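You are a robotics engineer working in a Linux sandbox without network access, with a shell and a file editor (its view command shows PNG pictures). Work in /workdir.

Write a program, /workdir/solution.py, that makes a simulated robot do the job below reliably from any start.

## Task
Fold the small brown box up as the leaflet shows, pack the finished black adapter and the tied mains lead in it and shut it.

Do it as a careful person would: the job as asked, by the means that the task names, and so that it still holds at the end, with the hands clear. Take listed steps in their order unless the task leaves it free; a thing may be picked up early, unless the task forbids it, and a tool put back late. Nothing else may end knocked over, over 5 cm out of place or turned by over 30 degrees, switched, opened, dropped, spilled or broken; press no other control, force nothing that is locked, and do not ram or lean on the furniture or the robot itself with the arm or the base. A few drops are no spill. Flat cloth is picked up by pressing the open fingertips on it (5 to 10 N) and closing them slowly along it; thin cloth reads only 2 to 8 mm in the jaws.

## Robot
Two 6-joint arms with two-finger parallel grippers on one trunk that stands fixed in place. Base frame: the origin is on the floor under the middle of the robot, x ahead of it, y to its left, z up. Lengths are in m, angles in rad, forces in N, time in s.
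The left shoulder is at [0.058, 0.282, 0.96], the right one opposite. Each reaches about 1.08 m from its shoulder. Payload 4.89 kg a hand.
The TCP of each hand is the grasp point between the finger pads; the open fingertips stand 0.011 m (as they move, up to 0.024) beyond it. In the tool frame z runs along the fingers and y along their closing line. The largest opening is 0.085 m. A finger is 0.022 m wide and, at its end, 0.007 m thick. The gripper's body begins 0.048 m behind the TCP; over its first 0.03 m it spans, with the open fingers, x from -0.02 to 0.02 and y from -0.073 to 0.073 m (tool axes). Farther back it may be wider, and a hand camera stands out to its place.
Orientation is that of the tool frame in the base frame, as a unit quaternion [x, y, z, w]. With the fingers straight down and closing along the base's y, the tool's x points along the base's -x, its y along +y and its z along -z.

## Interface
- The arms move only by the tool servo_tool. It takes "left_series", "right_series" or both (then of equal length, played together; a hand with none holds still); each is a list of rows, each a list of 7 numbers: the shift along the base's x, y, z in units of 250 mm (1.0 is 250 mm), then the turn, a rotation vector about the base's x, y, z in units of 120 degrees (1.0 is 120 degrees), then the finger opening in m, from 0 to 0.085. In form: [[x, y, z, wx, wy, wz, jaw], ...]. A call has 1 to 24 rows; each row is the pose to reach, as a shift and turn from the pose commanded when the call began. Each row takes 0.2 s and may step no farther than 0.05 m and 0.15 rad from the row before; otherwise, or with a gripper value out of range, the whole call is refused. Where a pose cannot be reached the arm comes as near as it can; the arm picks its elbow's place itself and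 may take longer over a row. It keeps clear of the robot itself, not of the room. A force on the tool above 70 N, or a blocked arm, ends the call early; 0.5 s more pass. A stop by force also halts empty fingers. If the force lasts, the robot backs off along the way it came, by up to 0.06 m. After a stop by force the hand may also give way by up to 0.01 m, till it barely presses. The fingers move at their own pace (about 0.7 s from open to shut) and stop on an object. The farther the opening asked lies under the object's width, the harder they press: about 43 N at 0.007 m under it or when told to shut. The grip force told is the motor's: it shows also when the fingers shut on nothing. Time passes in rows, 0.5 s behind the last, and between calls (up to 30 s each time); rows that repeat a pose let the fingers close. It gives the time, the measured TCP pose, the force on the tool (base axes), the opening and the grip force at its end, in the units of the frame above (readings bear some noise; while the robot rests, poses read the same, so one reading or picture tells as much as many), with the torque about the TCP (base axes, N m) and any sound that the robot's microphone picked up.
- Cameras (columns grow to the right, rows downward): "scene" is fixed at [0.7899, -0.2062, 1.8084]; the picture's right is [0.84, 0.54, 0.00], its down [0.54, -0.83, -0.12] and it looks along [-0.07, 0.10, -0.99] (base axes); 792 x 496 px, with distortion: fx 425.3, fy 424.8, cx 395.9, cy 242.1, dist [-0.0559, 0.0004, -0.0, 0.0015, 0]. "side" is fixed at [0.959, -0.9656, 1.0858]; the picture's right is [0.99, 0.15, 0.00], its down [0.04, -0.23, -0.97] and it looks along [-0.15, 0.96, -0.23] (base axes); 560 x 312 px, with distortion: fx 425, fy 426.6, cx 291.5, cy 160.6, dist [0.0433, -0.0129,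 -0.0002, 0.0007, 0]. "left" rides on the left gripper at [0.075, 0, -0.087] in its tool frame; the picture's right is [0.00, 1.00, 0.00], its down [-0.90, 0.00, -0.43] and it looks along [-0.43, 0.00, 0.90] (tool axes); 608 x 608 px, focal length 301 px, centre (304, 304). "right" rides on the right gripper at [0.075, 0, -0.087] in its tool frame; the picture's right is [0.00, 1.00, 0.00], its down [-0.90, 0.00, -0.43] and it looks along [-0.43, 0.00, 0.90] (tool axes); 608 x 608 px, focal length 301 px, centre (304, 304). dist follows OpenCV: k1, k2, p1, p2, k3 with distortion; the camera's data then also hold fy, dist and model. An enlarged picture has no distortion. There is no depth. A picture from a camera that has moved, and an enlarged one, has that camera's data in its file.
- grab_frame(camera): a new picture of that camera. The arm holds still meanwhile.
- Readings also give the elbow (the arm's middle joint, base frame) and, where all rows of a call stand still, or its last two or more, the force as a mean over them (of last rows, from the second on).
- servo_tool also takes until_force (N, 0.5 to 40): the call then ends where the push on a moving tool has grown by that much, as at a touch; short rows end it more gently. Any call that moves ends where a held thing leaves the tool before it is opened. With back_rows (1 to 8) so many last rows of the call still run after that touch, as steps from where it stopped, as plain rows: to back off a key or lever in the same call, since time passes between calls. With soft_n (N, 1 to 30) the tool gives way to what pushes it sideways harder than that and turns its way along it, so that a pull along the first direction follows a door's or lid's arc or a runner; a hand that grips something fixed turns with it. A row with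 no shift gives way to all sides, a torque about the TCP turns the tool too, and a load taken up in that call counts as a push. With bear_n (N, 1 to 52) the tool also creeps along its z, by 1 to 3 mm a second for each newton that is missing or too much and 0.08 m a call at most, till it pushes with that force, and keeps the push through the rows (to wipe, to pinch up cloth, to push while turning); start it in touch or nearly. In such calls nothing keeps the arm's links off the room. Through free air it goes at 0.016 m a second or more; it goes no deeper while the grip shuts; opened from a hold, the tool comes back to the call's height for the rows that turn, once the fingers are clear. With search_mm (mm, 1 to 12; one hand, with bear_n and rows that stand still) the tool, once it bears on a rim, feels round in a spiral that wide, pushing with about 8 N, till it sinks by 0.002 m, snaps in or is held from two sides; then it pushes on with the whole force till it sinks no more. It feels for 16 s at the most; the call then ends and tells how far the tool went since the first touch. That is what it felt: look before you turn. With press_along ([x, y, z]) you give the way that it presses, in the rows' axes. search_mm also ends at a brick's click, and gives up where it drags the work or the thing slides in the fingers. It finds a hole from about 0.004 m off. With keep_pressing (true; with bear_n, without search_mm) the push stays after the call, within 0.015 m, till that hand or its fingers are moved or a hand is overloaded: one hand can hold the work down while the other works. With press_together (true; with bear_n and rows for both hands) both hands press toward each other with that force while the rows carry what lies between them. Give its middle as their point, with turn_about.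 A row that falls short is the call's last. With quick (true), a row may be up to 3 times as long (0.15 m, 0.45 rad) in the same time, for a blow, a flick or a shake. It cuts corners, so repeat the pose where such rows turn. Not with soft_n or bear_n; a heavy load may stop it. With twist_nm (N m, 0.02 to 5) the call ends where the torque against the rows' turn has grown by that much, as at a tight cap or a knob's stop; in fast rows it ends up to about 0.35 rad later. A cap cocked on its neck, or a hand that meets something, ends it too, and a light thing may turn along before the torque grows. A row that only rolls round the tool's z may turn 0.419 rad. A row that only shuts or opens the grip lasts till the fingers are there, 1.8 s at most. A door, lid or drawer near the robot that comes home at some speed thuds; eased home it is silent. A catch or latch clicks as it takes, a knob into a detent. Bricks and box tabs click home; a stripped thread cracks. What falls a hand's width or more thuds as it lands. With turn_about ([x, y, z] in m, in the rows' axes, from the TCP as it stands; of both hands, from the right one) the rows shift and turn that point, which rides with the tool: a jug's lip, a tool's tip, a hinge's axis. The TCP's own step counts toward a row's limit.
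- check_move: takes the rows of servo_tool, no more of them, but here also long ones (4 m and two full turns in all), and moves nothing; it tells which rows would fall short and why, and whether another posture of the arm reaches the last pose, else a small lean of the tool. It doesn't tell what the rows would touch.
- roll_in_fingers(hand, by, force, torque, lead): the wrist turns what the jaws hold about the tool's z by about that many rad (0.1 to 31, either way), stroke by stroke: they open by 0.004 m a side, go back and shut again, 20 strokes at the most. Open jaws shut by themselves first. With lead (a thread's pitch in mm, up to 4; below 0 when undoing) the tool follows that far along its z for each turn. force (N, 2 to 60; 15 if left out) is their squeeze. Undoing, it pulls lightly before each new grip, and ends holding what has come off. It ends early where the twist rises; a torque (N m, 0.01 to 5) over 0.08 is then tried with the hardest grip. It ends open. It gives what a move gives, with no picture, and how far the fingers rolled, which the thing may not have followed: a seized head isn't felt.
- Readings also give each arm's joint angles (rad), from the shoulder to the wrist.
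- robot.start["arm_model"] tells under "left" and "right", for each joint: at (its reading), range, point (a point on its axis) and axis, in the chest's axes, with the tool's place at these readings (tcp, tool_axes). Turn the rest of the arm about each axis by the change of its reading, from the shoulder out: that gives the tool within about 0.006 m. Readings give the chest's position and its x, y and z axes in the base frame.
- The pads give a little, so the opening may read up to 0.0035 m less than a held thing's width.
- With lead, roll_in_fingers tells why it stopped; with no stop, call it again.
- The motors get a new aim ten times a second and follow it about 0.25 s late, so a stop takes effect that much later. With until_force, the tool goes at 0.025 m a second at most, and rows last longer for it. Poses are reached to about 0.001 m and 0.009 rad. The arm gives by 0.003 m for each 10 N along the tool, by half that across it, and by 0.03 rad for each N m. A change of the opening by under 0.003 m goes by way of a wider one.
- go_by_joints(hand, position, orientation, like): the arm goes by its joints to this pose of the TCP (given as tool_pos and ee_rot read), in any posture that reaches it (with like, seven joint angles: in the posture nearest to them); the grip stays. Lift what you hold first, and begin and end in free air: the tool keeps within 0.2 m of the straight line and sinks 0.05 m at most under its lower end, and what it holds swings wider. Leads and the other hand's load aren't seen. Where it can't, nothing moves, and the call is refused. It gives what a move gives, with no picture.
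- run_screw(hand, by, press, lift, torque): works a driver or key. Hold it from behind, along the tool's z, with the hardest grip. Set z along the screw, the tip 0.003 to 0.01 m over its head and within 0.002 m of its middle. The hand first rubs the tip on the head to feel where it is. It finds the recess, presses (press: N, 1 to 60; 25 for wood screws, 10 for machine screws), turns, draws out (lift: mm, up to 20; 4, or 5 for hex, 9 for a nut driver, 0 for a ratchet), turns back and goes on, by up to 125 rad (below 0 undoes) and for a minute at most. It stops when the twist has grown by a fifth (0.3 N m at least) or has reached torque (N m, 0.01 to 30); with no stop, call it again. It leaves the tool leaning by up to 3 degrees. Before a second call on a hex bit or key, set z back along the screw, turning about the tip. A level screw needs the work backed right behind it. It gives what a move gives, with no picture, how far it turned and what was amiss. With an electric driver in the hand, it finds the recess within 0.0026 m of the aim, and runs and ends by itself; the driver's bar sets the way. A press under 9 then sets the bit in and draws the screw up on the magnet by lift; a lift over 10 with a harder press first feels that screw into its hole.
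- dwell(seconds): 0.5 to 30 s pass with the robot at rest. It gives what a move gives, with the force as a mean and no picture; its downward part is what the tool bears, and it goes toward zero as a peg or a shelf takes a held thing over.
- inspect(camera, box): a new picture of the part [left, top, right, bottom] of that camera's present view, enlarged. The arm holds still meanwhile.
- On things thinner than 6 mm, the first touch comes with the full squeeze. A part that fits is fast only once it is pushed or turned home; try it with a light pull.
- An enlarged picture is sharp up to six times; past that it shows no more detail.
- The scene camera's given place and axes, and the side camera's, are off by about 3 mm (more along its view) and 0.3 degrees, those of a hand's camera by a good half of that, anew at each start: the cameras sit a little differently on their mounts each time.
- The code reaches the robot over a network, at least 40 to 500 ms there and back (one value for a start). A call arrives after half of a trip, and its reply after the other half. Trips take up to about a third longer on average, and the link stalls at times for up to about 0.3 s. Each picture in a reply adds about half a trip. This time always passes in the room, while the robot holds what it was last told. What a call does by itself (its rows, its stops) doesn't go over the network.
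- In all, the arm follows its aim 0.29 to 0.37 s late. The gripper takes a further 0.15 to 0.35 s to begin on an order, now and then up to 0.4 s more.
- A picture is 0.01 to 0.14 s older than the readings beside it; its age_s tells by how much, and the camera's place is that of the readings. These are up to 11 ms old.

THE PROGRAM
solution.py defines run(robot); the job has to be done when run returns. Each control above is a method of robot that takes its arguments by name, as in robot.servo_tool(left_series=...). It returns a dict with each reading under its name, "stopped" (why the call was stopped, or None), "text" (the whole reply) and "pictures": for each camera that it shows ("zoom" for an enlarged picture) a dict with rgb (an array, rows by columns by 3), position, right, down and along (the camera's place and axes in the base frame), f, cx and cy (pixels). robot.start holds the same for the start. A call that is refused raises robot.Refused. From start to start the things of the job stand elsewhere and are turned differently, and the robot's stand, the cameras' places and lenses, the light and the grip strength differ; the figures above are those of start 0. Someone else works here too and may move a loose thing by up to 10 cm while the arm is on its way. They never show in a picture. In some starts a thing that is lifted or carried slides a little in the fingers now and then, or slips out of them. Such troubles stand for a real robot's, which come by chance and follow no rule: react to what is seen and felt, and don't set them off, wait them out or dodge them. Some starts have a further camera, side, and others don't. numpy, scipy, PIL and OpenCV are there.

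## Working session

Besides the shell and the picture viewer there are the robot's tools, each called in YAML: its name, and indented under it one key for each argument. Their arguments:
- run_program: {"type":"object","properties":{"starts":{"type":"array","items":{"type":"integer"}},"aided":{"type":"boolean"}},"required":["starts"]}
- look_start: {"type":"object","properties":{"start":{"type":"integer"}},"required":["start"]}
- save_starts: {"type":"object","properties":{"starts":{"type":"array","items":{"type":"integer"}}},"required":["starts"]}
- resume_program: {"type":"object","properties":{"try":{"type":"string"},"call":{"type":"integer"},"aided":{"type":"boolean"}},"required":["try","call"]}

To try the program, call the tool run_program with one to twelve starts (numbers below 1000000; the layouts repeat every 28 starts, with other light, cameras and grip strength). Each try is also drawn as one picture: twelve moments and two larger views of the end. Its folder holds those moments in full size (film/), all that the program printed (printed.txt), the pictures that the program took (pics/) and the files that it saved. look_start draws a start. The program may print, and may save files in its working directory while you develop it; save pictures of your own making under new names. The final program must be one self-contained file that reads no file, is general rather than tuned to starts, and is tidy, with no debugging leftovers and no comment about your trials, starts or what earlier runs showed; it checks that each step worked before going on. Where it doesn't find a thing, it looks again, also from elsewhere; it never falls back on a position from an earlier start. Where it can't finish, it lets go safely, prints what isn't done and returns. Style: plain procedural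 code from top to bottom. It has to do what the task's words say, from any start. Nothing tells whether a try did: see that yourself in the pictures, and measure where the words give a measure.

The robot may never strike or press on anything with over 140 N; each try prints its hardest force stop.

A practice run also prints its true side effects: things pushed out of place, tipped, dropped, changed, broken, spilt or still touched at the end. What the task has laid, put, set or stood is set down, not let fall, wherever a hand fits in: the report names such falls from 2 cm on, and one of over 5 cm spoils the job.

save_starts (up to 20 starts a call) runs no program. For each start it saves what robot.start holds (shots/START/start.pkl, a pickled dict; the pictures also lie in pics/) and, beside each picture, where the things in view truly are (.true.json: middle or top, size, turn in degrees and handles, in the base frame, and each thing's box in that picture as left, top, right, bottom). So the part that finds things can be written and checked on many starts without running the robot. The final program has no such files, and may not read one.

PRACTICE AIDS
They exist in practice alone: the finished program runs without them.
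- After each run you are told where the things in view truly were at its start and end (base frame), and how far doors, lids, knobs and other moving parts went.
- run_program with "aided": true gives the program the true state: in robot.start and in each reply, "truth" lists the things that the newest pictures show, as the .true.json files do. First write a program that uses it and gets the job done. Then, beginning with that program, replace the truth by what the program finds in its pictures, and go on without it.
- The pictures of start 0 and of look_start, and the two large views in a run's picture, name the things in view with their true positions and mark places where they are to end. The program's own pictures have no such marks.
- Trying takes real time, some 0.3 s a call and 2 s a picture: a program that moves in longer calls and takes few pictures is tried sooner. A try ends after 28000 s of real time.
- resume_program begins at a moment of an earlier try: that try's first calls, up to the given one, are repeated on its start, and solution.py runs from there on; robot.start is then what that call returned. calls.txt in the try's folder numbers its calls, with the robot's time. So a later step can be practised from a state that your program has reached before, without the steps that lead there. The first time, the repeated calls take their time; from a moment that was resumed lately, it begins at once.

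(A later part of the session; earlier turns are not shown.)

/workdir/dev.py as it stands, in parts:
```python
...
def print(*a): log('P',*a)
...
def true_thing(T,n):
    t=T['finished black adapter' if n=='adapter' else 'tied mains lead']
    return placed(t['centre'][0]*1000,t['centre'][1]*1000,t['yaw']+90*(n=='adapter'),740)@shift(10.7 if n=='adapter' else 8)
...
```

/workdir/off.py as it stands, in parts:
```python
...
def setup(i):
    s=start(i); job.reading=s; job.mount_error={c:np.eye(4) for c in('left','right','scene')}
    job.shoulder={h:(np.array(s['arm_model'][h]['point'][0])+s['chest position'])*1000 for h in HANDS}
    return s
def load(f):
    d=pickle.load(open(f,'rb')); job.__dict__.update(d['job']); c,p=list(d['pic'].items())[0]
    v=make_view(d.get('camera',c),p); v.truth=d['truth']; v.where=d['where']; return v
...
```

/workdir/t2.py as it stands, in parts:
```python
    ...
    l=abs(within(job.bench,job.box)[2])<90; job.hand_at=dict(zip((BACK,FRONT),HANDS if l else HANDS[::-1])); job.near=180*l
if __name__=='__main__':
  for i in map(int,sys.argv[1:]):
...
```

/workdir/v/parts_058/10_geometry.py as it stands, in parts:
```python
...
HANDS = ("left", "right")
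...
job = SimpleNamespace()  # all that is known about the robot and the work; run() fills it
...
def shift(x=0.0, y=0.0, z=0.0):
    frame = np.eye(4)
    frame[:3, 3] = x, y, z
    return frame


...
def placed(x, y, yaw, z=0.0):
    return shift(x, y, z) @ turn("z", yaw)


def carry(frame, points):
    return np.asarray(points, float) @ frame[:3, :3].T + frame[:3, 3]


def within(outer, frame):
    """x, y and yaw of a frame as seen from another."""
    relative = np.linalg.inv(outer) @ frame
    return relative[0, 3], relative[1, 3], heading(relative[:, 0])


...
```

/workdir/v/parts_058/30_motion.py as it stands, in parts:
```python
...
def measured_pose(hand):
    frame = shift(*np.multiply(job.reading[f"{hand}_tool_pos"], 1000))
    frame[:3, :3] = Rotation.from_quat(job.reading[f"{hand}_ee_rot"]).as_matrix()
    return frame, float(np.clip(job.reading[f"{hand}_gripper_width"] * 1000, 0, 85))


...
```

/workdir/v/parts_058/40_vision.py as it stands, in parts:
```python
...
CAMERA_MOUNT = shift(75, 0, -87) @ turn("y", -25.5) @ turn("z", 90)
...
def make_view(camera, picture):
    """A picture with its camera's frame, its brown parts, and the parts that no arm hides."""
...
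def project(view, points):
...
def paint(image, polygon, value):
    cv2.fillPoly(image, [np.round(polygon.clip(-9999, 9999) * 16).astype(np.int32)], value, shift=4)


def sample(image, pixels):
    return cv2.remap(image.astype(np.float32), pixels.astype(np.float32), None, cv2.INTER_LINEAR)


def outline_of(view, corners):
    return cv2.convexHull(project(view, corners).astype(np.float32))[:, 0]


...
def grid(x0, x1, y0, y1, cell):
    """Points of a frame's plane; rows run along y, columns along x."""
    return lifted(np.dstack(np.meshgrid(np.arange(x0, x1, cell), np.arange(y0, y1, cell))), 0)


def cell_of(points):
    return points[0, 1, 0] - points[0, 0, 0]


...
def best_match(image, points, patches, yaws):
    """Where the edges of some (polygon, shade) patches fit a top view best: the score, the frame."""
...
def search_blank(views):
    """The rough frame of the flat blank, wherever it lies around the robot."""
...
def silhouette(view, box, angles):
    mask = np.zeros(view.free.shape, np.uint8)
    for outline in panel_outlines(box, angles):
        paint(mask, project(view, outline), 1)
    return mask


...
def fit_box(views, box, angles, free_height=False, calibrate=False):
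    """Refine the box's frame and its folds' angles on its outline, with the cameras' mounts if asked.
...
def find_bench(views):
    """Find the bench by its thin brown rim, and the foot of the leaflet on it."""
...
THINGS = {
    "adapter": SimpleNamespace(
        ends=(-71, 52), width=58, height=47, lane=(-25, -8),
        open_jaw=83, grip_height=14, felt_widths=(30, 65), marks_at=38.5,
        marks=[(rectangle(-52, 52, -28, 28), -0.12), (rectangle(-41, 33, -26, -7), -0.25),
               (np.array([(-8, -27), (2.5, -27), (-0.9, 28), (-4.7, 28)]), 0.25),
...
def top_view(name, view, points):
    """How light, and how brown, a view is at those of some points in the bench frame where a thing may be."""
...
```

View /workdir/v/g.png

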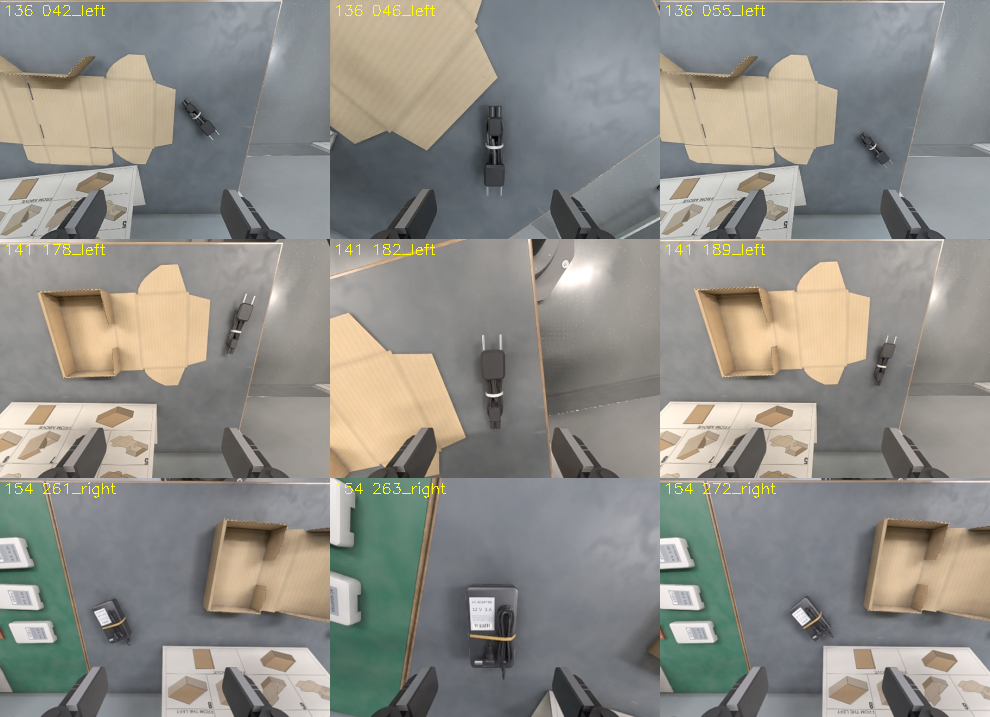

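run_program:
  starts: [156,157,158,159,160,161,162,163]

```text
start 156: the program ran to its end; ended at 1008 s after 328 calls; force stops 0; side effects: none; picture: runs/060_start156/film.png
truly, at the start (base frame, m): small brown box middle [0.734, -0.032, 0.741], turned 28.0 degrees; finished black adapter middle [0.97, -0.352, 0.764], turned -34.0 degrees; small brown box inside top [0.734, -0.031, 0.742], turned 28.0 degrees; tied mains lead middle [0.578, 0.23, 0.755], turned 1.0 degrees; small brown box left lid wing middle [0.558, 0.078, 0.741], turned to 0.0 degrees (shut 90.0, open 0.0); small brown box lid flap middle [0.612, 0.196, 0.741], turned to -0.0 degrees (shut 90.0, open 0.0); small brown box lid middle [0.651, 0.124, 0.741], turned to 0.0 degrees (shut 90.0, open 0.0); small brown box left back ear middle [0.592, -0.007, 0.741], turned to 0.0 degrees (shut 90.0, open 0.0); small brown box back wall middle [0.692, 0.047, 0.741], turned to -0.0 degrees (shut 90.0, open 0.0); small brown box right lid wing middle [0.741, 0.175, 0.741], turned to 0.0 degrees (shut 90.0, open 0.0); small brown box left side middle [0.634, -0.086, 0.741], turned to -0.0 degrees (shut 90.0, open 0.0); small brown box right back ear middle [0.793, 0.1, 0.741], turned to 0.0 degrees (shut 90.0, open 0.0); line lamp switch rocker middle [0.873, 0.307, 1.193], turned to 7.0 degrees (shut -7.0, open 7.0); small brown box right side middle [0.835, 0.022, 0.741], turned to 0.0 degrees (shut 90.0, open 0.0); small brown box left front ear middle [0.676, -0.164, 0.741], turned to -0.0 degrees (shut 90.0, open 0.0); small brown box front wall middle [0.777, -0.112, 0.741], turned to -0.0 degrees (shut 90.0, open 0.0)
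truly, at the end (base frame, m): small brown box middle [0.696, -0.039, 0.741], turned 35.0 degrees; finished black adapter middle [0.705, -0.051, 0.765], turned -58.0 degrees; small brown box inside top [0.695, -0.038, 0.742], turned 35.0 degrees; tied mains lead middle [0.676, -0.01, 0.756], turned 36.0 degrees; small brown box lid middle [0.693, -0.034, 0.797], turned to 92.1 degrees (shut 90.0, open 0.0); small brown box back wall middle [0.66, 0.013, 0.769], turned to 87.9 degrees (shut 90.0, open 0.0); small brown box right back ear middle [0.707, 0.042, 0.768], turned to 89.6 degrees (shut 90.0, open 0.0); line lamp switch rocker middle [0.873, 0.307, 1.193], turned to 7.0 degrees (shut -7.0, open 7.0); small brown box wall top middle [0.731, -0.088, 0.797], turned to 88.5 degrees (shut 90.0, open 0.0); small brown box left back ear middle [0.615, -0.022, 0.768], turned to 89.6 degrees (shut 90.0, open 0.0); small brown box right lid wing middle [0.761, 0.01, 0.776], turned to 93.8 degrees (shut 90.0, open 0.0); small brown box right side middle [0.766, 0.01, 0.769], turned to 91.2 degrees (shut 90.0, open 0.0); small brown box front wall middle [0.732, -0.09, 0.769], turned to 89.5 degrees (shut 90.0, open 0.0); small brown box lid flap middle [0.727, -0.083, 0.773], turned to 87.7 degrees (shut 90.0, open 0.0); small brown box inner wall middle [0.729, -0.086, 0.769], turned to 90.8 degrees (shut 90.0, open 0.0); small brown box left lid wing middle [0.628, -0.084, 0.776], turned to 91.2 degrees (shut 90.0, open 0.0)
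truly, parts that move: small brown box left lid wing turns from 90 (shut) to 0 (open) degrees: 0 at the start, 0 to 153 on the way, 91.2 at the end; small brown box lid flap turns from 90 (shut) to 0 (open) degrees: -0 at the start, -0 to 124.8 on the way, 87.7 at the end; small brown box lid turns from 90 (shut) to 0 (open) degrees: 0 at the start, -0.7 to 92.3 on the way, 92.1 at the end; small brown box left back ear turns from 90 (shut) to 0 (open) degrees: 0 at the start, -65.6 to 150.4 on the way, 89.6 at the end; small brown box back wall turns from 90 (shut) to 0 (open) degrees: -0 at the start, -0.2 to 90.4 on the way, 87.9 at the end; small brown box right lid wing turns from 90 (shut) to 0 (open) degrees: 0 at the start, 0 to 157.3 on the way, 93.8 at the end; small brown box left side turns from 90 (shut) to 0 (open) degrees: -0 at the start, -0 to 159.4 on the way, 90.7 at the end; small brown box right back ear turns from 90 (shut) to 0 (open) degrees: 0 at the start, -71.3 to 149.2 on the way, 89.6 at the end
Trouble as I tried to fold up the right side: the fingers did not close on the lead
The box is folded, packed and shut.

start 157: the program ran to its end; ended at 1031 s after 360 calls; force stops 0; side effects: none; picture: runs/060_start157/film.png
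truly, at the start (base frame, m): small brown box middle [0.616, -0.041, 0.741], turned -2.0 degrees; finished black adapter middle [0.643, -0.332, 0.764], turned 49.0 degrees; small brown box inside top [0.616, -0.04, 0.742], turned -2.0 degrees; tied mains lead middle [0.774, 0.282, 0.754], turned 47.0 degrees; small brown box inner wall middle [0.61, -0.191, 0.741], turned to -0.0 degrees (shut 90.0, open 0.0); small brown box wall top middle [0.611, -0.162, 0.741], turned to -0.0 degrees (shut 90.0, open 0.0); small brown box front wall middle [0.612, -0.131, 0.741], turned to -0.0 degrees (shut 90.0, open 0.0); small brown box lid flap middle [0.627, 0.218, 0.741], turned to -0.0 degrees (shut 90.0, open 0.0); small brown box right front ear middle [0.726, -0.135, 0.741], turned to -0.0 degrees (shut 90.0, open 0.0); small brown box left front ear middle [0.499, -0.125, 0.741], turned to -0.0 degrees (shut 90.0, open 0.0); small brown box left lid wing middle [0.521, 0.143, 0.741], turned to 0.0 degrees (shut 90.0, open 0.0); small brown box lid middle [0.624, 0.135, 0.741], turned to -0.0 degrees (shut 90.0, open 0.0); small brown box right lid wing middle [0.727, 0.134, 0.741], turned to 0.0 degrees (shut 90.0, open 0.0); small brown box right side middle [0.73, -0.046, 0.741], turned to -0.0 degrees (shut 90.0, open 0.0); small brown box back wall middle [0.62, 0.049, 0.741], turned to -0.0 degrees (shut 90.0, open 0.0); small brown box left back ear middle [0.506, 0.053, 0.741], turned to 0.0 degrees (shut 90.0, open 0.0)
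truly, at the end (base frame, m): small brown box middle [0.61, -0.041, 0.741], turned -6.0 degrees; finished black adapter middle [0.608, -0.057, 0.765], turned -94.0 degrees; small brown box inside top [0.61, -0.04, 0.742], turned -6.0 degrees; tied mains lead middle [0.807, 0.202, 0.754], turned 63.0 degrees; small brown box lid flap middle [0.633, 0.166, 0.849], turned to 72.1 degrees (shut 90.0, open 0.0); small brown box right lid wing middle [0.708, 0.103, 0.817], turned to 92.7 degrees (shut 90.0, open 0.0); small brown box wall top middle [0.603, -0.101, 0.797], turned to 87.1 degrees (shut 90.0, open 0.0); leaflet middle [0.899, -0.057, 0.883], turned -85.0 degrees; small brown box right front ear middle [0.659, -0.107, 0.768], turned to 89.6 degrees (shut 90.0, open 0.0); small brown box lid middle [0.628, 0.12, 0.797], turned to 0.1 degrees (shut 90.0, open 0.0); small brown box front wall middle [0.603, -0.103, 0.769], turned to 89.5 degrees (shut 90.0, open 0.0); small brown box inner wall middle [0.603, -0.098, 0.77], turned to 92.1 degrees (shut 90.0, open 0.0); small brown box left lid wing middle [0.546, 0.122, 0.817], turned to 92.5 degrees (shut 90.0, open 0.0); small brown box right side middle [0.695, -0.051, 0.769], turned to 91.2 degrees (shut 90.0, open 0.0); white adapter cover middle [0.768, -0.56, 0.749], turned 1.0 degrees; white adapter cover middle [0.674, -0.568, 0.749], turned -2.0 degrees
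truly, parts that move: small brown box inner wall turns from 90 (shut) to 0 (open) degrees: -0 at the start, -0 to 104.8 on the way, 92.1 at the end; small brown box wall top turns from 90 (shut) to 0 (open) degrees: -0 at the start, -0 to 102.2 on the way, 87.1 at the end; small brown box front wall turns from 90 (shut) to 0 (open) degrees: -0 at the start, -0.1 to 90.5 on the way, 89.5 at the end; small brown box lid flap turns from 90 (shut) to 0 (open) degrees: -0 at the start, -0 to 125.1 on the way, 72.1 at the end; small brown box right front ear turns from 90 (shut) to 0 (open) degrees: -0 at the start, -71.3 to 149.7 on the way, 89.6 at the end; small brown box left front ear turns from 90 (shut) to 0 (open) degrees: -0 at the start, -71.9 to 150 on the way, 89.6 at the end; small brown box left lid wing turns from 90 (shut) to 0 (open) degrees: 0 at the start, 0 to 155.1 on the way, 92.5 at the end; small brown box lid turns from 90 (shut) to 0 (open) degrees: -0 at the start, -0.7 to 14.8 on the way, 0.1 at the end
Trouble as I tried to pack the lead: stopped in row 10 (left hand): the held thing left the tool; the commanded pose is now the measured one
Trouble as I tried to pack the lead: the lead is no longer where it was
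Trouble as I tried to pack the lead: the lead is no longer where it was
Trouble as I tried to pack the lead: the lead is no longer where it was
Trouble as I tried to pack the lead: the lead is no longer where it was
Stopped: could not pack the lead. Not done: pack the lead, shut the lid.

start 158: the program ran to its end; ended at 872 s after 317 calls; force stops 0; side effects: none; picture: runs/060_start158/film.png
truly, at the start (base frame, m): small brown box middle [0.406, -0.408, 0.741], turned -24.0 degrees; finished black adapter middle [0.422, -0.789, 0.764], turned -125.0 degrees; small brown box inside top [0.407, -0.407, 0.742], turned -24.0 degrees; tied mains lead middle [0.569, -0.088, 0.754], turned 45.0 degrees; white adapter cover middle [0.38, -1.012, 0.749], turned 3.0 degrees; line lamp switch rocker middle [0.785, -0.25, 1.193], turned to 7.0 degrees (shut -7.0, open 7.0); small brown box lid flap middle [0.513, -0.171, 0.741], turned to -0.0 degrees (shut 90.0, open 0.0); white adapter cover middle [0.474, -1.018, 0.749], turned -2.0 degrees; white coiled lead middle [0.331, -1.176, 0.745], turned -175.0 degrees; small brown box lid middle [0.479, -0.246, 0.741], turned to -0.0 degrees (shut 90.0, open 0.0); small brown box left lid wing middle [0.386, -0.201, 0.741], turned to 0.0 degrees (shut 90.0, open 0.0); small brown box right lid wing middle [0.574, -0.286, 0.741], turned to 0.0 degrees (shut 90.0, open 0.0); leaflet middle [0.71, -0.378, 0.883], turned -87.0 degrees; white coiled lead middle [0.33, -1.262, 0.745], turned 175.0 degrees
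truly, at the end (base frame, m): small brown box middle [0.401, -0.39, 0.741], turned -12.0 degrees; finished black adapter middle [0.398, -0.411, 0.765], turned -100.0 degrees; small brown box inside top [0.401, -0.389, 0.742], turned -12.0 degrees; tied mains lead middle [0.407, -0.353, 0.756], turned -12.0 degrees; line lamp switch rocker middle [0.785, -0.25, 1.193], turned to 7.0 degrees (shut -7.0, open 7.0); small brown box back wall middle [0.414, -0.328, 0.769], turned to 87.9 degrees (shut 90.0, open 0.0); small brown box right back ear middle [0.468, -0.343, 0.768], turned to 89.6 degrees (shut 90.0, open 0.0); small brown box lid middle [0.402, -0.384, 0.797], turned to 92.2 degrees (shut 90.0, open 0.0); small brown box left back ear middle [0.358, -0.32, 0.768], turned to 89.6 degrees (shut 90.0, open 0.0); small brown box wall top middle [0.388, -0.449, 0.797], turned to 87.9 degrees (shut 90.0, open 0.0); small brown box right lid wing middle [0.481, -0.404, 0.776], turned to 92.3 degrees (shut 90.0, open 0.0); small brown box right front ear middle [0.443, -0.46, 0.768], turned to 89.6 degrees (shut 90.0, open 0.0); small brown box right side middle [0.484, -0.407, 0.769], turned to 91.0 degrees (shut 90.0, open 0.0); leaflet middle [0.71, -0.378, 0.883], turned -87.0 degrees; small brown box left lid wing middle [0.321, -0.371, 0.776], turned to 92.1 degrees (shut 90.0, open 0.0); small brown box front wall middle [0.388, -0.451, 0.769], turned to 89.5 degrees (shut 90.0, open 0.0)
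truly, parts that move: line lamp switch rocker turns from -7 (shut) to 7 (open) degrees: 7 at the start, 7 to 7 on the way, 7 at the end; small brown box lid flap turns from 90 (shut) to 0 (open) degrees: -0 at the start, -0 to 124.9 on the way, 87.7 at the end; small brown box lid turns from 90 (shut) to 0 (open) degrees: -0 at the start, -0.7 to 92.4 on the way, 92.2 at the end; small brown box left lid wing turns from 90 (shut) to 0 (open) degrees: 0 at the start, 0 to 154.5 on the way, 92.1 at the end; small brown box right lid wing turns from 90 (shut) to 0 (open) degrees: 0 at the start, 0 to 155.4 on the way, 92.3 at the end; small brown box back wall turns from 90 (shut) to 0 (open) degrees: -0 at the start, -0.4 to 90.4 on the way, 87.9 at the end; small brown box left back ear turns from 90 (shut) to 0 (open) degrees: 0 at the start, -71.3 to 149.7 on the way, 89.6 at the end; small brown box left side turns from 90 (shut) to 0 (open) degrees: -0 at the start, -0 to 161 on the way, 91.3 at the end
The box is folded, packed and shut.

start 159: the program ran to its end; ended at 876 s after 321 calls; force stops 0; side effects: none; picture: runs/060_start159/film.png
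truly, at the start (base frame, m): small brown box middle [0.635, -0.093, 0.741], turned 53.0 degrees; finished black adapter middle [0.813, -0.332, 0.764], turned 111.0 degrees; small brown box inside top [0.634, -0.092, 0.742], turned 53.0 degrees; tied mains lead middle [0.4, 0.196, 0.754], turned 92.0 degrees; leaflet middle [0.764, 0.202, 0.883], turned -43.0 degrees; line lamp switch rocker middle [0.767, 0.343, 1.193], turned to 7.0 degrees (shut -7.0, open 7.0); small brown box right lid wing middle [0.555, 0.098, 0.741], turned to 0.0 degrees (shut 90.0, open 0.0); small brown box left front ear middle [0.636, -0.237, 0.741], turned to -0.0 degrees (shut 90.0, open 0.0); small brown box right back ear middle [0.633, 0.051, 0.741], turned to 0.0 degrees (shut 90.0, open 0.0); small brown box lid middle [0.494, 0.014, 0.741], turned to -0.0 degrees (shut 90.0, open 0.0); small brown box left side middle [0.565, -0.184, 0.741], turned to -0.0 degrees (shut 90.0, open 0.0); small brown box lid flap middle [0.429, 0.064, 0.741], turned to -0.0 degrees (shut 90.0, open 0.0); small brown box right side middle [0.704, -0.002, 0.741], turned to -0.0 degrees (shut 90.0, open 0.0); small brown box back wall middle [0.563, -0.038, 0.741], turned to -0.0 degrees (shut 90.0, open 0.0); small brown box inner wall middle [0.754, -0.184, 0.741], turned to -0.0 degrees (shut 90.0, open 0.0); small brown box wall top middle [0.731, -0.166, 0.741], turned to -0.0 degrees (shut 90.0, open 0.0)
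truly, at the end (base frame, m): small brown box middle [0.676, -0.074, 0.741], turned 44.0 degrees; finished black adapter middle [0.692, -0.089, 0.765], turned -45.0 degrees; small brown box inside top [0.675, -0.074, 0.742], turned 44.0 degrees; tied mains lead middle [0.651, -0.047, 0.756], turned 45.0 degrees; small brown box wall top middle [0.718, -0.117, 0.797], turned to 88.0 degrees (shut 90.0, open 0.0); line lamp switch rocker middle [0.767, 0.343, 1.193], turned to 7.0 degrees (shut -7.0, open 7.0); small brown box front wall middle [0.72, -0.119, 0.769], turned to 89.5 degrees (shut 90.0, open 0.0); small brown box inner wall middle [0.716, -0.115, 0.769], turned to 91.3 degrees (shut 90.0, open 0.0); small brown box lid flap middle [0.714, -0.113, 0.771], turned to 86.7 degrees (shut 90.0, open 0.0); small brown box right front ear middle [0.758, -0.078, 0.768], turned to 89.6 degrees (shut 90.0, open 0.0); small brown box lid middle [0.672, -0.07, 0.796], turned to 93.2 degrees (shut 90.0, open 0.0); small brown box left front ear middle [0.678, -0.157, 0.768], turned to 89.6 degrees (shut 90.0, open 0.0); leaflet middle [0.764, 0.202, 0.883], turned -43.0 degrees; small brown box right lid wing middle [0.732, -0.015, 0.775], turned to 92.0 degrees (shut 90.0, open 0.0); small brown box right side middle [0.737, -0.015, 0.769], turned to 91.2 degrees (shut 90.0, open 0.0); small brown box left lid wing middle [0.616, -0.13, 0.775], turned to 91.9 degrees (shut 90.0, open 0.0)
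truly, parts that move: line lamp switch rocker turns from -7 (shut) to 7 (open) degrees: 7 at the start, 7 to 7 on the way, 7 at the end; small brown box right lid wing turns from 90 (shut) to 0 (open) degrees: 0 at the start, 0 to 154.6 on the way, 92 at the end; small brown box left front ear turns from 90 (shut) to 0 (open) degrees: -0 at the start, -71.1 to 150.4 on the way, 89.6 at the end; small brown box right back ear turns from 90 (shut) to 0 (open) degrees: 0 at the start, -71.3 to 149.4 on the way, 89.6 at the end; small brown box lid turns from 90 (shut) to 0 (open) degrees: -0 at the start, -0.7 to 93.2 on the way, 93.2 at the end; small brown box left side turns from 90 (shut) to 0 (open) degrees: -0 at the start, -0 to 161 on the way, 91.2 at the end; small brown box lid flap turns from 90 (shut) to 0 (open) degrees: -0 at the start, -0 to 124.6 on the way, 86.7 at the end; small brown box right side turns from 90 (shut) to 0 (open) degrees: -0 at the start, -0 to 160.9 on the way, 91.2 at the end
The box is folded, packed and shut.

start 160: the program ran to its end; ended at 846 s after 305 calls; force stops 0; side effects: none; picture: runs/060_start160/film.png
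truly, at the start (base frame, m): small brown box middle [0.707, -0.062, 0.741], turned 41.0 degrees; finished black adapter middle [0.819, -0.289, 0.764], turned -63.0 degrees; small brown box inside top [0.707, -0.061, 0.742], turned 41.0 degrees; tied mains lead middle [0.325, 0.16, 0.754], turned 178.0 degrees; small brown box lid flap middle [0.538, 0.135, 0.741], turned to -0.0 degrees (shut 90.0, open 0.0); small brown box lid middle [0.592, 0.072, 0.741], turned to -0.0 degrees (shut 90.0, open 0.0); leaflet middle [0.759, 0.225, 0.883], turned -45.0 degrees; small brown box left lid wing middle [0.512, 0.007, 0.741], turned to 0.0 degrees (shut 90.0, open 0.0); small brown box right lid wing middle [0.668, 0.142, 0.741], turned to 0.0 degrees (shut 90.0, open 0.0); small brown box back wall middle [0.649, 0.007, 0.741], turned to -0.0 degrees (shut 90.0, open 0.0); small brown box left back ear middle [0.563, -0.068, 0.741], turned to 0.0 degrees (shut 90.0, open 0.0); small brown box right back ear middle [0.736, 0.08, 0.741], turned to 0.0 degrees (shut 90.0, open 0.0); small brown box left front ear middle [0.679, -0.203, 0.741], turned to -0.0 degrees (shut 90.0, open 0.0); small brown box left side middle [0.621, -0.136, 0.741], turned to -0.0 degrees (shut 90.0, open 0.0); small brown box right side middle [0.794, 0.013, 0.741], turned to -0.0 degrees (shut 90.0, open 0.0); small brown box front wall middle [0.766, -0.13, 0.741], turned to -0.0 degrees (shut 90.0, open 0.0)
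truly, at the end (base frame, m): small brown box middle [0.667, -0.095, 0.741], turned 33.0 degrees; finished black adapter middle [0.68, -0.111, 0.765], turned -54.0 degrees; small brown box inside top [0.666, -0.094, 0.742], turned 33.0 degrees; tied mains lead middle [0.646, -0.067, 0.756], turned 34.0 degrees; small brown box wall top middle [0.7, -0.145, 0.797], turned to 88.2 degrees (shut 90.0, open 0.0); small brown box right front ear middle [0.747, -0.114, 0.768], turned to 89.6 degrees (shut 90.0, open 0.0); small brown box front wall middle [0.701, -0.147, 0.769], turned to 89.5 degrees (shut 90.0, open 0.0); small brown box lid middle [0.664, -0.091, 0.796], turned to 93.1 degrees (shut 90.0, open 0.0); small brown box lid flap middle [0.697, -0.14, 0.771], turned to 86.8 degrees (shut 90.0, open 0.0); small brown box inner wall middle [0.698, -0.143, 0.769], turned to 91.1 degrees (shut 90.0, open 0.0); small brown box right lid wing middle [0.733, -0.048, 0.775], turned to 92.9 degrees (shut 90.0, open 0.0); leaflet middle [0.759, 0.225, 0.883], turned -45.0 degrees; small brown box right side middle [0.738, -0.048, 0.769], turned to 91.3 degrees (shut 90.0, open 0.0); small brown box left front ear middle [0.653, -0.176, 0.768], turned to 89.6 degrees (shut 90.0, open 0.0); small brown box left lid wing middle [0.598, -0.138, 0.775], turned to 93.3 degrees (shut 90.0, open 0.0); small brown box right back ear middle [0.681, -0.014, 0.768], turned to 89.6 degrees (shut 90.0, open 0.0)
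truly, parts that move: small brown box lid flap turns from 90 (shut) to 0 (open) degrees: -0 at the start, -0 to 125.7 on the way, 86.8 at the end; small brown box lid turns from 90 (shut) to 0 (open) degrees: -0 at the start, -1.3 to 93.1 on the way, 93.1 at the end; small brown box left lid wing turns from 90 (shut) to 0 (open) degrees: 0 at the start, 0 to 156.4 on the way, 93.3 at the end; small brown box right lid wing turns from 90 (shut) to 0 (open) degrees: 0 at the start, 0 to 155.8 on the way, 92.9 at the end; small brown box back wall turns from 90 (shut) to 0 (open) degrees: -0 at the start, -0.3 to 90.4 on the way, 87.9 at the end; small brown box left back ear turns from 90 (shut) to 0 (open) degrees: 0 at the start, -74.4 to 149.3 on the way, 89.5 at the end; small brown box right back ear turns from 90 (shut) to 0 (open) degrees: 0 at the start, -73.9 to 150 on the way, 89.6 at the end; small brown box left front ear turns from 90 (shut) to 0 (open) degrees: -0 at the start, -74 to 151 on the way, 89.6 at the end
Trouble as I tried to pack the adapter: the fingers met something on their way down to the adapter
The box is folded, packed and shut.

start 161: the program ran to its end; ended at 821 s after 308 calls; force stops 0; side effects: none; picture: runs/060_start161/film.png
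truly, at the start (base frame, m): small brown box middle [0.689, -0.083, 0.741], turned 45.0 degrees; finished black adapter middle [0.848, -0.292, 0.764], turned -134.0 degrees; small brown box inside top [0.688, -0.082, 0.742], turned 45.0 degrees; tied mains lead middle [0.407, 0.106, 0.754], turned -109.0 degrees; line lamp switch rocker middle [0.767, 0.343, 1.193], turned to 7.0 degrees (shut -7.0, open 7.0); small brown box left front ear middle [0.672, -0.226, 0.741], turned to -0.0 degrees (shut 90.0, open 0.0); small brown box left side middle [0.608, -0.164, 0.741], turned to -0.0 degrees (shut 90.0, open 0.0); small brown box lid flap middle [0.505, 0.1, 0.741], turned to -0.0 degrees (shut 90.0, open 0.0); small brown box right lid wing middle [0.633, 0.117, 0.741], turned to 0.0 degrees (shut 90.0, open 0.0); small brown box lid middle [0.563, 0.042, 0.741], turned to -0.0 degrees (shut 90.0, open 0.0); small brown box inner wall middle [0.796, -0.189, 0.741], turned to -0.0 degrees (shut 90.0, open 0.0); small brown box wall top middle [0.774, -0.168, 0.741], turned to -0.0 degrees (shut 90.0, open 0.0); small brown box front wall middle [0.753, -0.146, 0.741], turned to -0.0 degrees (shut 90.0, open 0.0); small brown box left back ear middle [0.545, -0.101, 0.741], turned to 0.0 degrees (shut 90.0, open 0.0); leaflet middle [0.835, 0.144, 0.883], turned -43.0 degrees; small brown box right back ear middle [0.705, 0.061, 0.741], turned to 0.0 degrees (shut 90.0, open 0.0)
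truly, at the end (base frame, m): small brown box middle [0.704, -0.133, 0.741], turned 34.0 degrees; finished black adapter middle [0.718, -0.15, 0.765], turned -55.0 degrees; small brown box inside top [0.704, -0.132, 0.742], turned 34.0 degrees; tied mains lead middle [0.682, -0.103, 0.756], turned 34.0 degrees; small brown box wall top middle [0.738, -0.182, 0.797], turned to 87.9 degrees (shut 90.0, open 0.0); small brown box lid middle [0.701, -0.128, 0.797], turned to 92.0 degrees (shut 90.0, open 0.0); small brown box right front ear middle [0.784, -0.151, 0.768], turned to 89.6 degrees (shut 90.0, open 0.0); small brown box lid flap middle [0.734, -0.177, 0.773], turned to 87.9 degrees (shut 90.0, open 0.0); small brown box front wall middle [0.739, -0.184, 0.769], turned to 89.5 degrees (shut 90.0, open 0.0); small brown box inner wall middle [0.736, -0.18, 0.769], turned to 91.4 degrees (shut 90.0, open 0.0); small brown box right lid wing middle [0.77, -0.085, 0.776], turned to 93.3 degrees (shut 90.0, open 0.0); small brown box right side middle [0.775, -0.085, 0.769], turned to 91.2 degrees (shut 90.0, open 0.0); line lamp switch rocker middle [0.767, 0.343, 1.193], turned to 7.0 degrees (shut -7.0, open 7.0); small brown box left front ear middle [0.691, -0.214, 0.769], turned to 89.6 degrees (shut 90.0, open 0.0); small brown box right back ear middle [0.717, -0.051, 0.768], turned to 89.6 degrees (shut 90.0, open 0.0); small brown box left lid wing middle [0.635, -0.177, 0.776], turned to 91.9 degrees (shut 90.0, open 0.0)
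truly, parts that move: line lamp switch rocker turns from -7 (shut) to 7 (open) degrees: 7 at the start, 7 to 7 on the way, 7 at the end; small brown box left front ear turns from 90 (shut) to 0 (open) degrees: -0 at the start, -71.9 to 150.5 on the way, 89.6 at the end; small brown box left side turns from 90 (shut) to 0 (open) degrees: -0 at the start, -0 to 161.2 on the way, 90.2 at the end; small brown box lid flap turns from 90 (shut) to 0 (open) degrees: -0 at the start, -0 to 125.6 on the way, 87.9 at the end; small brown box right lid wing turns from 90 (shut) to 0 (open) degrees: 0 at the start, 0 to 156.4 on the way, 93.3 at the end; small brown box lid turns from 90 (shut) to 0 (open) degrees: -0 at the start, -0.7 to 92.3 on the way, 92 at the end; small brown box inner wall turns from 90 (shut) to 0 (open) degrees: -0 at the start, -0 to 106.8 on the way, 91.4 at the end; small brown box wall top turns from 90 (shut) to 0 (open) degrees: -0 at the start, -0 to 102.1 on the way, 87.9 at the end
The box is folded, packed and shut.

start 162: the program ran to its end; ended at 901 s after 287 calls; force stops 0; side effects: none; picture: runs/060_start162/film.png
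truly, at the start (base frame, m): small brown box middle [0.711, -0.068, 0.741], turned 74.0 degrees; finished black adapter middle [0.953, -0.16, 0.764], turned -179.0 degrees; small brown box inside top [0.71, -0.068, 0.742], turned 74.0 degrees; tied mains lead middle [0.381, 0.196, 0.754], turned 143.0 degrees; leaflet middle [0.76, 0.217, 0.883], turned -41.0 degrees; small brown box right lid wing middle [0.566, 0.08, 0.741], turned to 0.0 degrees (shut 90.0, open 0.0); line lamp switch rocker middle [0.767, 0.343, 1.193], turned to 7.0 degrees (shut -7.0, open 7.0); small brown box left back ear middle [0.595, -0.154, 0.741], turned to 0.0 degrees (shut 90.0, open 0.0); small brown box left side middle [0.68, -0.178, 0.741], turned to -0.0 degrees (shut 90.0, open 0.0); small brown box left lid wing middle [0.51, -0.119, 0.741], turned to 0.0 degrees (shut 90.0, open 0.0); small brown box right back ear middle [0.656, 0.065, 0.741], turned to 0.0 degrees (shut 90.0, open 0.0); small brown box lid flap middle [0.462, 0.002, 0.741], turned to -0.0 degrees (shut 90.0, open 0.0); small brown box left front ear middle [0.766, -0.202, 0.741], turned to -0.0 degrees (shut 90.0, open 0.0); small brown box lid middle [0.541, -0.021, 0.741], turned to -0.0 degrees (shut 90.0, open 0.0); small brown box back wall middle [0.624, -0.044, 0.741], turned to -0.0 degrees (shut 90.0, open 0.0); small brown box right side middle [0.742, 0.041, 0.741], turned to -0.0 degrees (shut 90.0, open 0.0)
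truly, at the end (base frame, m): small brown box middle [0.669, -0.087, 0.741], turned 35.0 degrees; finished black adapter middle [0.68, -0.102, 0.765], turned -52.0 degrees; small brown box inside top [0.668, -0.086, 0.742], turned 35.0 degrees; tied mains lead middle [0.645, -0.059, 0.756], turned 35.0 degrees; small brown box wall top middle [0.703, -0.136, 0.797], turned to 87.4 degrees (shut 90.0, open 0.0); small brown box right front ear middle [0.749, -0.104, 0.768], turned to 89.6 degrees (shut 90.0, open 0.0); small brown box lid flap middle [0.7, -0.131, 0.773], turned to 87.6 degrees (shut 90.0, open 0.0); small brown box front wall middle [0.705, -0.138, 0.769], turned to 89.5 degrees (shut 90.0, open 0.0); small brown box inner wall middle [0.702, -0.134, 0.77], turned to 91.9 degrees (shut 90.0, open 0.0); small brown box lid middle [0.665, -0.083, 0.797], turned to 92.3 degrees (shut 90.0, open 0.0); line lamp switch rocker middle [0.767, 0.343, 1.193], turned to 7.0 degrees (shut -7.0, open 7.0); small brown box right lid wing middle [0.734, -0.038, 0.776], turned to 92.3 degrees (shut 90.0, open 0.0); small brown box left front ear middle [0.658, -0.169, 0.768], turned to 89.6 degrees (shut 90.0, open 0.0); leaflet middle [0.76, 0.217, 0.883], turned -41.0 degrees; small brown box right side middle [0.738, -0.038, 0.769], turned to 91.3 degrees (shut 90.0, open 0.0); small brown box left lid wing middle [0.6, -0.133, 0.776], turned to 91.3 degrees (shut 90.0, open 0.0)
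truly, parts that move: small brown box right lid wing turns from 90 (shut) to 0 (open) degrees: 0 at the start, 0 to 154.7 on the way, 92.3 at the end; line lamp switch rocker turns from -7 (shut) to 7 (open) degrees: 7 at the start, 7 to 7 on the way, 7 at the end; small brown box left back ear turns from 90 (shut) to 0 (open) degrees: 0 at the start, -71.3 to 149.8 on the way, 89.6 at the end; small brown box left side turns from 90 (shut) to 0 (open) degrees: -0 at the start, -0 to 160.9 on the way, 91.1 at the end; small brown box left lid wing turns from 90 (shut) to 0 (open) degrees: 0 at the start, 0 to 153 on the way, 91.3 at the end; small brown box right back ear turns from 90 (shut) to 0 (open) degrees: 0 at the start, -71 to 149.9 on the way, 89.6 at the end; small brown box lid flap turns from 90 (shut) to 0 (open) degrees: -0 at the start, -0 to 127.1 on the way, 87.6 at the end; small brown box left front ear turns from 90 (shut) to 0 (open) degrees: -0 at the start, -71.5 to 150.2 on the way, 89.6 at the end
The box is folded, packed and shut.

start 163: the program ran to its end; ended at 832 s after 296 calls; force stops 0; side effects: none; picture: runs/060_start163/film.png
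truly, at the start (base frame, m): small brown box middle [0.734, -0.043, 0.741], turned 60.0 degrees; finished black adapter middle [1.004, -0.217, 0.764], turned -173.0 degrees; small brown box inside top [0.733, -0.042, 0.742], turned 60.0 degrees; tied mains lead middle [0.45, 0.175, 0.754], turned -81.0 degrees; small brown box right lid wing middle [0.629, 0.137, 0.741], turned to 0.0 degrees (shut 90.0, open 0.0); small brown box right back ear middle [0.713, 0.1, 0.741], turned to 0.0 degrees (shut 90.0, open 0.0); small brown box lid flap middle [0.509, 0.086, 0.741], turned to -0.0 degrees (shut 90.0, open 0.0); small brown box lid middle [0.581, 0.045, 0.741], turned to -0.0 degrees (shut 90.0, open 0.0); line lamp switch rocker middle [0.838, 0.343, 1.193], turned to 7.0 degrees (shut -7.0, open 7.0); small brown box back wall middle [0.656, 0.002, 0.741], turned to -0.0 degrees (shut 90.0, open 0.0); small brown box right side middle [0.791, 0.056, 0.741], turned to -0.0 degrees (shut 90.0, open 0.0); small brown box left lid wing middle [0.526, -0.043, 0.741], turned to 0.0 degrees (shut 90.0, open 0.0); leaflet middle [0.947, 0.123, 0.883], turned -45.0 degrees; small brown box left front ear middle [0.754, -0.186, 0.741], turned to -0.0 degrees (shut 90.0, open 0.0); small brown box left back ear middle [0.6, -0.097, 0.741], turned to 0.0 degrees (shut 90.0, open 0.0); small brown box left side middle [0.677, -0.142, 0.741], turned to -0.0 degrees (shut 90.0, open 0.0)
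truly, at the end (base frame, m): small brown box middle [0.729, -0.069, 0.741], turned 35.0 degrees; finished black adapter middle [0.738, -0.084, 0.765], turned -54.0 degrees; small brown box inside top [0.728, -0.068, 0.742], turned 35.0 degrees; tied mains lead middle [0.705, -0.037, 0.756], turned 36.0 degrees; small brown box wall top middle [0.763, -0.118, 0.797], turned to 87.1 degrees (shut 90.0, open 0.0); small brown box lid flap middle [0.759, -0.113, 0.773], turned to 87.9 degrees (shut 90.0, open 0.0); small brown box lid middle [0.725, -0.064, 0.797], turned to 91.9 degrees (shut 90.0, open 0.0); small brown box front wall middle [0.764, -0.12, 0.769], turned to 89.5 degrees (shut 90.0, open 0.0); small brown box inner wall middle [0.761, -0.115, 0.77], turned to 92.2 degrees (shut 90.0, open 0.0); small brown box right front ear middle [0.809, -0.085, 0.768], turned to 89.6 degrees (shut 90.0, open 0.0); line lamp switch rocker middle [0.838, 0.343, 1.193], turned to 7.0 degrees (shut -7.0, open 7.0); small brown box left front ear middle [0.717, -0.15, 0.768], turned to 89.6 degrees (shut 90.0, open 0.0); small brown box right lid wing middle [0.794, -0.02, 0.776], turned to 94.0 degrees (shut 90.0, open 0.0); small brown box right side middle [0.798, -0.019, 0.769], turned to 91.1 degrees (shut 90.0, open 0.0); small brown box left lid wing middle [0.661, -0.114, 0.776], turned to 92.6 degrees (shut 90.0, open 0.0); small brown box left side middle [0.659, -0.118, 0.769], turned to 91.3 degrees (shut 90.0, open 0.0)
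truly, parts that move: small brown box right lid wing turns from 90 (shut) to 0 (open) degrees: 0 at the start, 0 to 157.5 on the way, 94 at the end; small brown box right back ear turns from 90 (shut) to 0 (open) degrees: 0 at the start, -72.6 to 149.5 on the way, 89.6 at the end; small brown box lid flap turns from 90 (shut) to 0 (open) degrees: -0 at the start, -0 to 124.8 on the way, 87.9 at the end; small brown box lid turns from 90 (shut) to 0 (open) degrees: -0 at the start, -0.7 to 92.1 on the way, 91.9 at the end; line lamp switch rocker turns from -7 (shut) to 7 (open) degrees: 7 at the start, 7 to 7 on the way, 7 at the end; small brown box back wall turns from 90 (shut) to 0 (open) degrees: -0 at the start, -0.6 to 90.4 on the way, 87.9 at the end; small brown box right side turns from 90 (shut) to 0 (open) degrees: -0 at the start, -0 to 161.4 on the way, 91.1 at the end; small brown box left lid wing turns from 90 (shut) to 0 (open) degrees: 0 at the start, 0 to 155.3 on the way, 92.6 at the end
The box is folded, packed and shut.
```

```bash
cd /workdir && python3 - <<'E'
import glob,json,cv2,numpy as np
r='060_start157'
P=sorted(glob.glob('runs/%s/pics/*.json'%r)); L=[(f.split('/')[-1][:-5],[round(x,2) for x in json.load(open(f)).get('position',[0,0,2])]) for f in P]
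print(*['%s%s'%(a,b if b[2]<1.02 else '') for a,b in L[-24:]])
low=[i for i,(a,b) in enumerate(L) if b[2]<1.02]
row=[]
for f in (P[low[-5]],P[low[-4]],[p for p in P if 'left' in p][-1]):
    im=cv2.resize(cv2.imread(f[:-4]+'png')[:440],(380,275),interpolation=cv2.INTER_AREA); im=(255*(im/255)**0.7).astype('u1'); cv2.putText(im,f.split('/')[-1][:-5],(3,15),0,0.5,(0,255,255),1); row.append(im)
cv2.imwrite('v/g.png',np.hstack(row)); print(open(P[low[-4]]).read()[:600])
E
tail -62 runs/060_start157/calls.txt | head -24 | awk '{printf "%s:%s:%s ",$1,$2,substr($4,1,5)}'
```

```text
360_left[0.84, 0.28, 0.98] 363_left[0.79, 0.14, 0.96] 368_left 369_right 371_left[0.84, 0.11, 1.0] 373_left 374_right 375_scene 377_left[0.84, 0.28, 0.98] 380_left[0.79, 0.14, 0.96] 385_left 386_right 388_left[0.84, 0.11, 1.0] 390_left 391_right 392_scene 394_left[0.84, 0.28, 0.98] 397_left[0.78, 0.14, 0.96] 402_left 403_right 405_left[0.84, 0.11, 1.0] 407_left 408_right 409_scene
{"position": [0.8425, 0.1115, 1.0], "right": [-0.64, -0.7683, 0.0002], "down": [-0.693, 0.5774, 0.4319], "along": [-0.3319, 0.2763, -0.9019], "f": 301.4, "cx": 304.0, "cy": 304.0, "age_s": 0.085}
299:887.3:check 300:889.4:servo 301:892.5:servo 302:892.9:grab_ 303:893.5:grab_ 304:900.9:servo 305:901.3:grab_ 306:907.4:servo 307:907.8:grab_ 308:908.4:grab_ 309:909.0:grab_ 310:915.6:servo 311:916.0:grab_ 312:923.1:servo 313:924.5:servo 314:924.9:grab_ 315:927.4:servo 316:927.8:check 317:929.8:servo 318:933.1:servo 319:933.5:grab_ 320:934.1:grab_ 321:941.6:servo 322:942.0:grab_ 
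```

View /workdir/v/g.png

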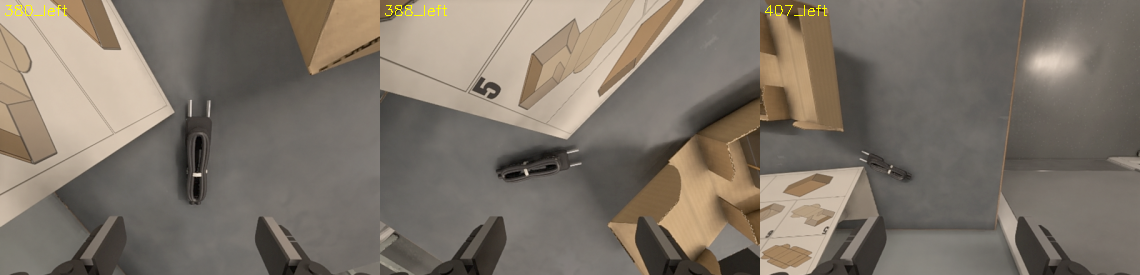

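```bash
cd /workdir && cat > t32.py <<'E'
from off import *
import json,off
R='runs/060_start157/pics/'
s=setup(157%28)
def raw(n):
    f=glob.glob(R+'%03d_*.json'%n)[0]; cam=f.split('_')[-1][:-5]; p=json.load(open(f)); p['rgb']=cv2.imread(f[:-4]+'png')[:,:,::-1]; return cam,p
def sethand(cam,p):
    F=np.eye(4); F[:3]=np.array([p['right'],p['down'],p['along'],np.multiply(p['position'],1000)]).T; T=F@np.linalg.inv(CAMERA_MOUNT)
    job.reading={**job.reading,cam+'_tool_pos':T[:3,3]/1000,cam+'_ee_rot':Rotation.from_matrix(T[:3,:3]).as_quat(),cam+'_gripper_width':0.085}
def view(n):
    cam,p=raw(n)
    if cam in HANDS: sethand(cam,p)
    return make_view(cam,p)
job.angles,job.things,job.packed,job.bench={}, {}, set(), shift(z=740)
ns=sorted(int(f.split('/')[-1][:3]) for f in glob.glob(R+'*.json')); ns=[n for n in ns if n>0][:3]
vs=[view(n) for n in ns[::-1]][::-1]
a,job.box,_=fit_box(vs,search_blank(vs),{},True,True); print(a,find_bench(vs[:1]),job.bench[2,3])
job.box,job.bench,job.leaflet=(shift(z=740-job.bench[2,3])@f for f in (job.box,job.bench,job.leaflet))
job.box=placed(610,-41,-6,740); view(408)
T=placed(807,202,63,740)@shift(8); print('lead in leaflet frame',np.array(within(job.leaflet,T)),'true leaflet',np.array(within(job.leaflet,shift(899,-57))))
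NS=(360,363,371,377,380,388,394,397,405)
if __name__=='__main__':
  ims=[]
  for n in NS:
    v=view(n); x,y,yaw=within(job.bench,T); pts=grid(x-160,x+160,y-160,y+160,1.5)
    shade,_=top_view('lead',v,pts+(0,0,20)); s,f=best_match(shade,pts,THINGS['lead'].marks,np.arange(0,360,3))
    def patch(*b): return sample(shade, (carry(f, grid(*b, 1)) - pts[0, 0])[..., :2] / cell_of(pts))
    print(n,'%.2f'%s,np.array(within(T,job.bench@f)).round(),*['%.2f'%q for q in (np.median(patch(-45,45,19,27)),np.median(patch(-45,45,-26,-18)),np.median(patch(-48,42,-9,10)),patch(-6,15,-10,11).max())])
    f=np.linalg.inv(job.bench)@T; ims.append(cv2.resize(patch(-90,80,-40,40),None,fx=2,fy=2))
  cv2.imwrite('v/g.png',np.hstack(ims[:3])*100+128)
E
python3 t32.py
```

```text
0.9969512195121951 True 739.2933780847004
lead in leaflet frame [  4.2 275.3  58. ] true leaflet [69.   2.5 -5. ]
360 0.33 [  6.  -8. 180.] -0.06 -0.04 -0.73 0.88
363 0.31 [ 3. -1. 18.] -0.04 -0.21 -0.43 1.02
371 0.32 [ 1. -5. -0.] -0.03 -0.37 -0.68 0.95
377 0.33 [   7.   -7. -177.] -0.06 -0.02 -0.71 0.68
380 0.32 [-48.  -7. 174.] 0.00 -0.26 -0.37 0.84
388 0.34 [ 1. -5. -0.] -0.03 -0.37 -0.64 0.47
394 0.32 [  6.  -8. 180.] -0.05 -0.04 -0.73 0.50
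397 0.32 [-1. -4. -3.] -0.06 -0.09 -0.59 0.77
405 0.33 [ 1. -5. -0.] -0.03 -0.37 -0.63 0.93[ WARN:0@9.261] global loadsave.cpp:1063 imwrite_ Unsupported depth image for selected encoder is fallbacked to CV_8U.
```

View /workdir/v/g.png

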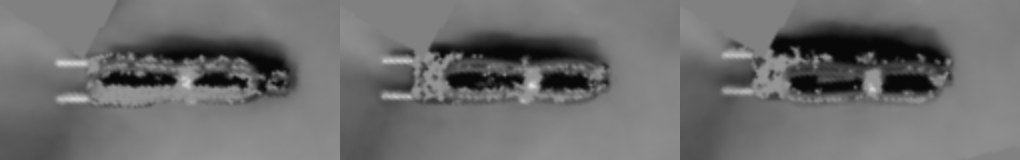

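```bash
cd /workdir && cat > t33.py <<'E'
exec(open('t32.py').read().split("if __name__")[0])
def stats(v,T):
    t=sample(v.tint,project(v,carry(T,grid(-45,40,-8,8,1)+(0,0,22))))
    fr=v.tint[v.free>0]; return np.percentile(fr,20),np.percentile(t,90)
v=view(388); print('157',np.round(stats(v,T),2).tolist(),np.percentile(v.tint[170:320,500:],[2,50]).round(2).tolist())
rows=[]
for r in sorted(glob.glob('runs/05[03]*')):
    L=[l for l in open(r+'/log.txt') if 'closely pic' in l]
    v=load(r+'/p%03d.pkl'%int(L[-1].split()[1])); b,l=stats(v,true_thing(v.truth,'lead'))
    m=cv2.erode(silhouette(v,job.box,job.angles),np.ones((9,9)))&v.free
    for n,(w,h) in (('adapter',(36,52)),('lead',(22,34))): paint(m,outline_of(v,carry(true_thing(v.truth,n),list(product((-80,62),(-w,w),(0,h))))),0)
    rows.append((b,l,*np.percentile(v.tint[m>0],[1,5,50])))
for x in sorted(rows)[::2]: print('bench %.2f lead90 %.2f card1 %.2f card5 %.2f card50 %.2f'%x)
E
python3 t33.py | tail -13
```

```text
157 [0.05000000074505806, 0.10000000149011612] [0.07, 0.32]
bench -0.11 lead90 0.04 card1 0.13 card5 0.13 card50 0.15
bench -0.06 lead90 0.10 card1 0.17 card5 0.18 card50 0.19
bench -0.06 lead90 0.11 card1 0.18 card5 0.18 card50 0.20
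bench -0.05 lead90 0.11 card1 0.19 card5 0.20 card50 0.21
bench -0.04 lead90 0.11 card1 0.19 card5 0.20 card50 0.21
bench -0.04 lead90 0.12 card1 0.20 card5 0.20 card50 0.22
bench -0.03 lead90 0.14 card1 0.20 card5 0.20 card50 0.22
bench -0.03 lead90 0.13 card1 0.20 card5 0.21 card50 0.22
bench -0.03 lead90 0.13 card1 0.20 card5 0.21 card50 0.22
bench -0.03 lead90 0.13 card1 0.20 card5 0.21 card50 0.23
bench -0.02 lead90 0.15 card1 0.22 card5 0.22 card50 0.24
bench -0.01 lead90 0.17 card1 0.22 card5 0.23 card50 0.24
```

```bash
cd /workdir && cat > t34.py <<'E'
import glob,cv2,numpy as np
seen={}
for d in sorted(glob.glob('runs/0[3-6]*')):
    if d.split('_')[1] not in seen and len(glob.glob(d+'/pics/00[1-4]_scene.png')): seen[d.split('_')[1]]=d
R={'scene':[],'hand':[]}
for s,d in seen.items():
    for c in ('scene','left','right'):
        fs=sorted(glob.glob(d+'/pics/*_%s.png'%c)); f=fs[0] if c=='scene' else fs[min(4,len(fs)-1)]
        b,g,r=np.moveaxis(cv2.GaussianBlur(cv2.imread(f).astype('f4'),(0,0),0.7),2,0); t=((r-b)/(r+b+20))
        if c!='scene': t=t[:325]
        m=np.median(t); card=np.median(t[t>m+0.16])
        R['scene' if c=='scene' else 'hand'].append((m,card,card-m))
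for k,v in R.items(): print(k,len(v)); print(np.percentile(v,[0,5,50,95,100],axis=0).T.round(3), np.std(v,axis=0).round(3))
E
python3 t34.py
```

```text
scene 79
[[-0.104 -0.064 -0.023  0.026  0.05 ]
 [ 0.116  0.151  0.19   0.238  0.256]
 [ 0.184  0.206  0.214  0.224  0.226]] [0.029 0.026 0.007]
hand 158
[[-0.106 -0.09  -0.021  0.033  0.081]
 [ 0.112  0.135  0.193  0.235  0.288]
 [ 0.165  0.196  0.21   0.235  0.241]] [0.034 0.03  0.012]
```

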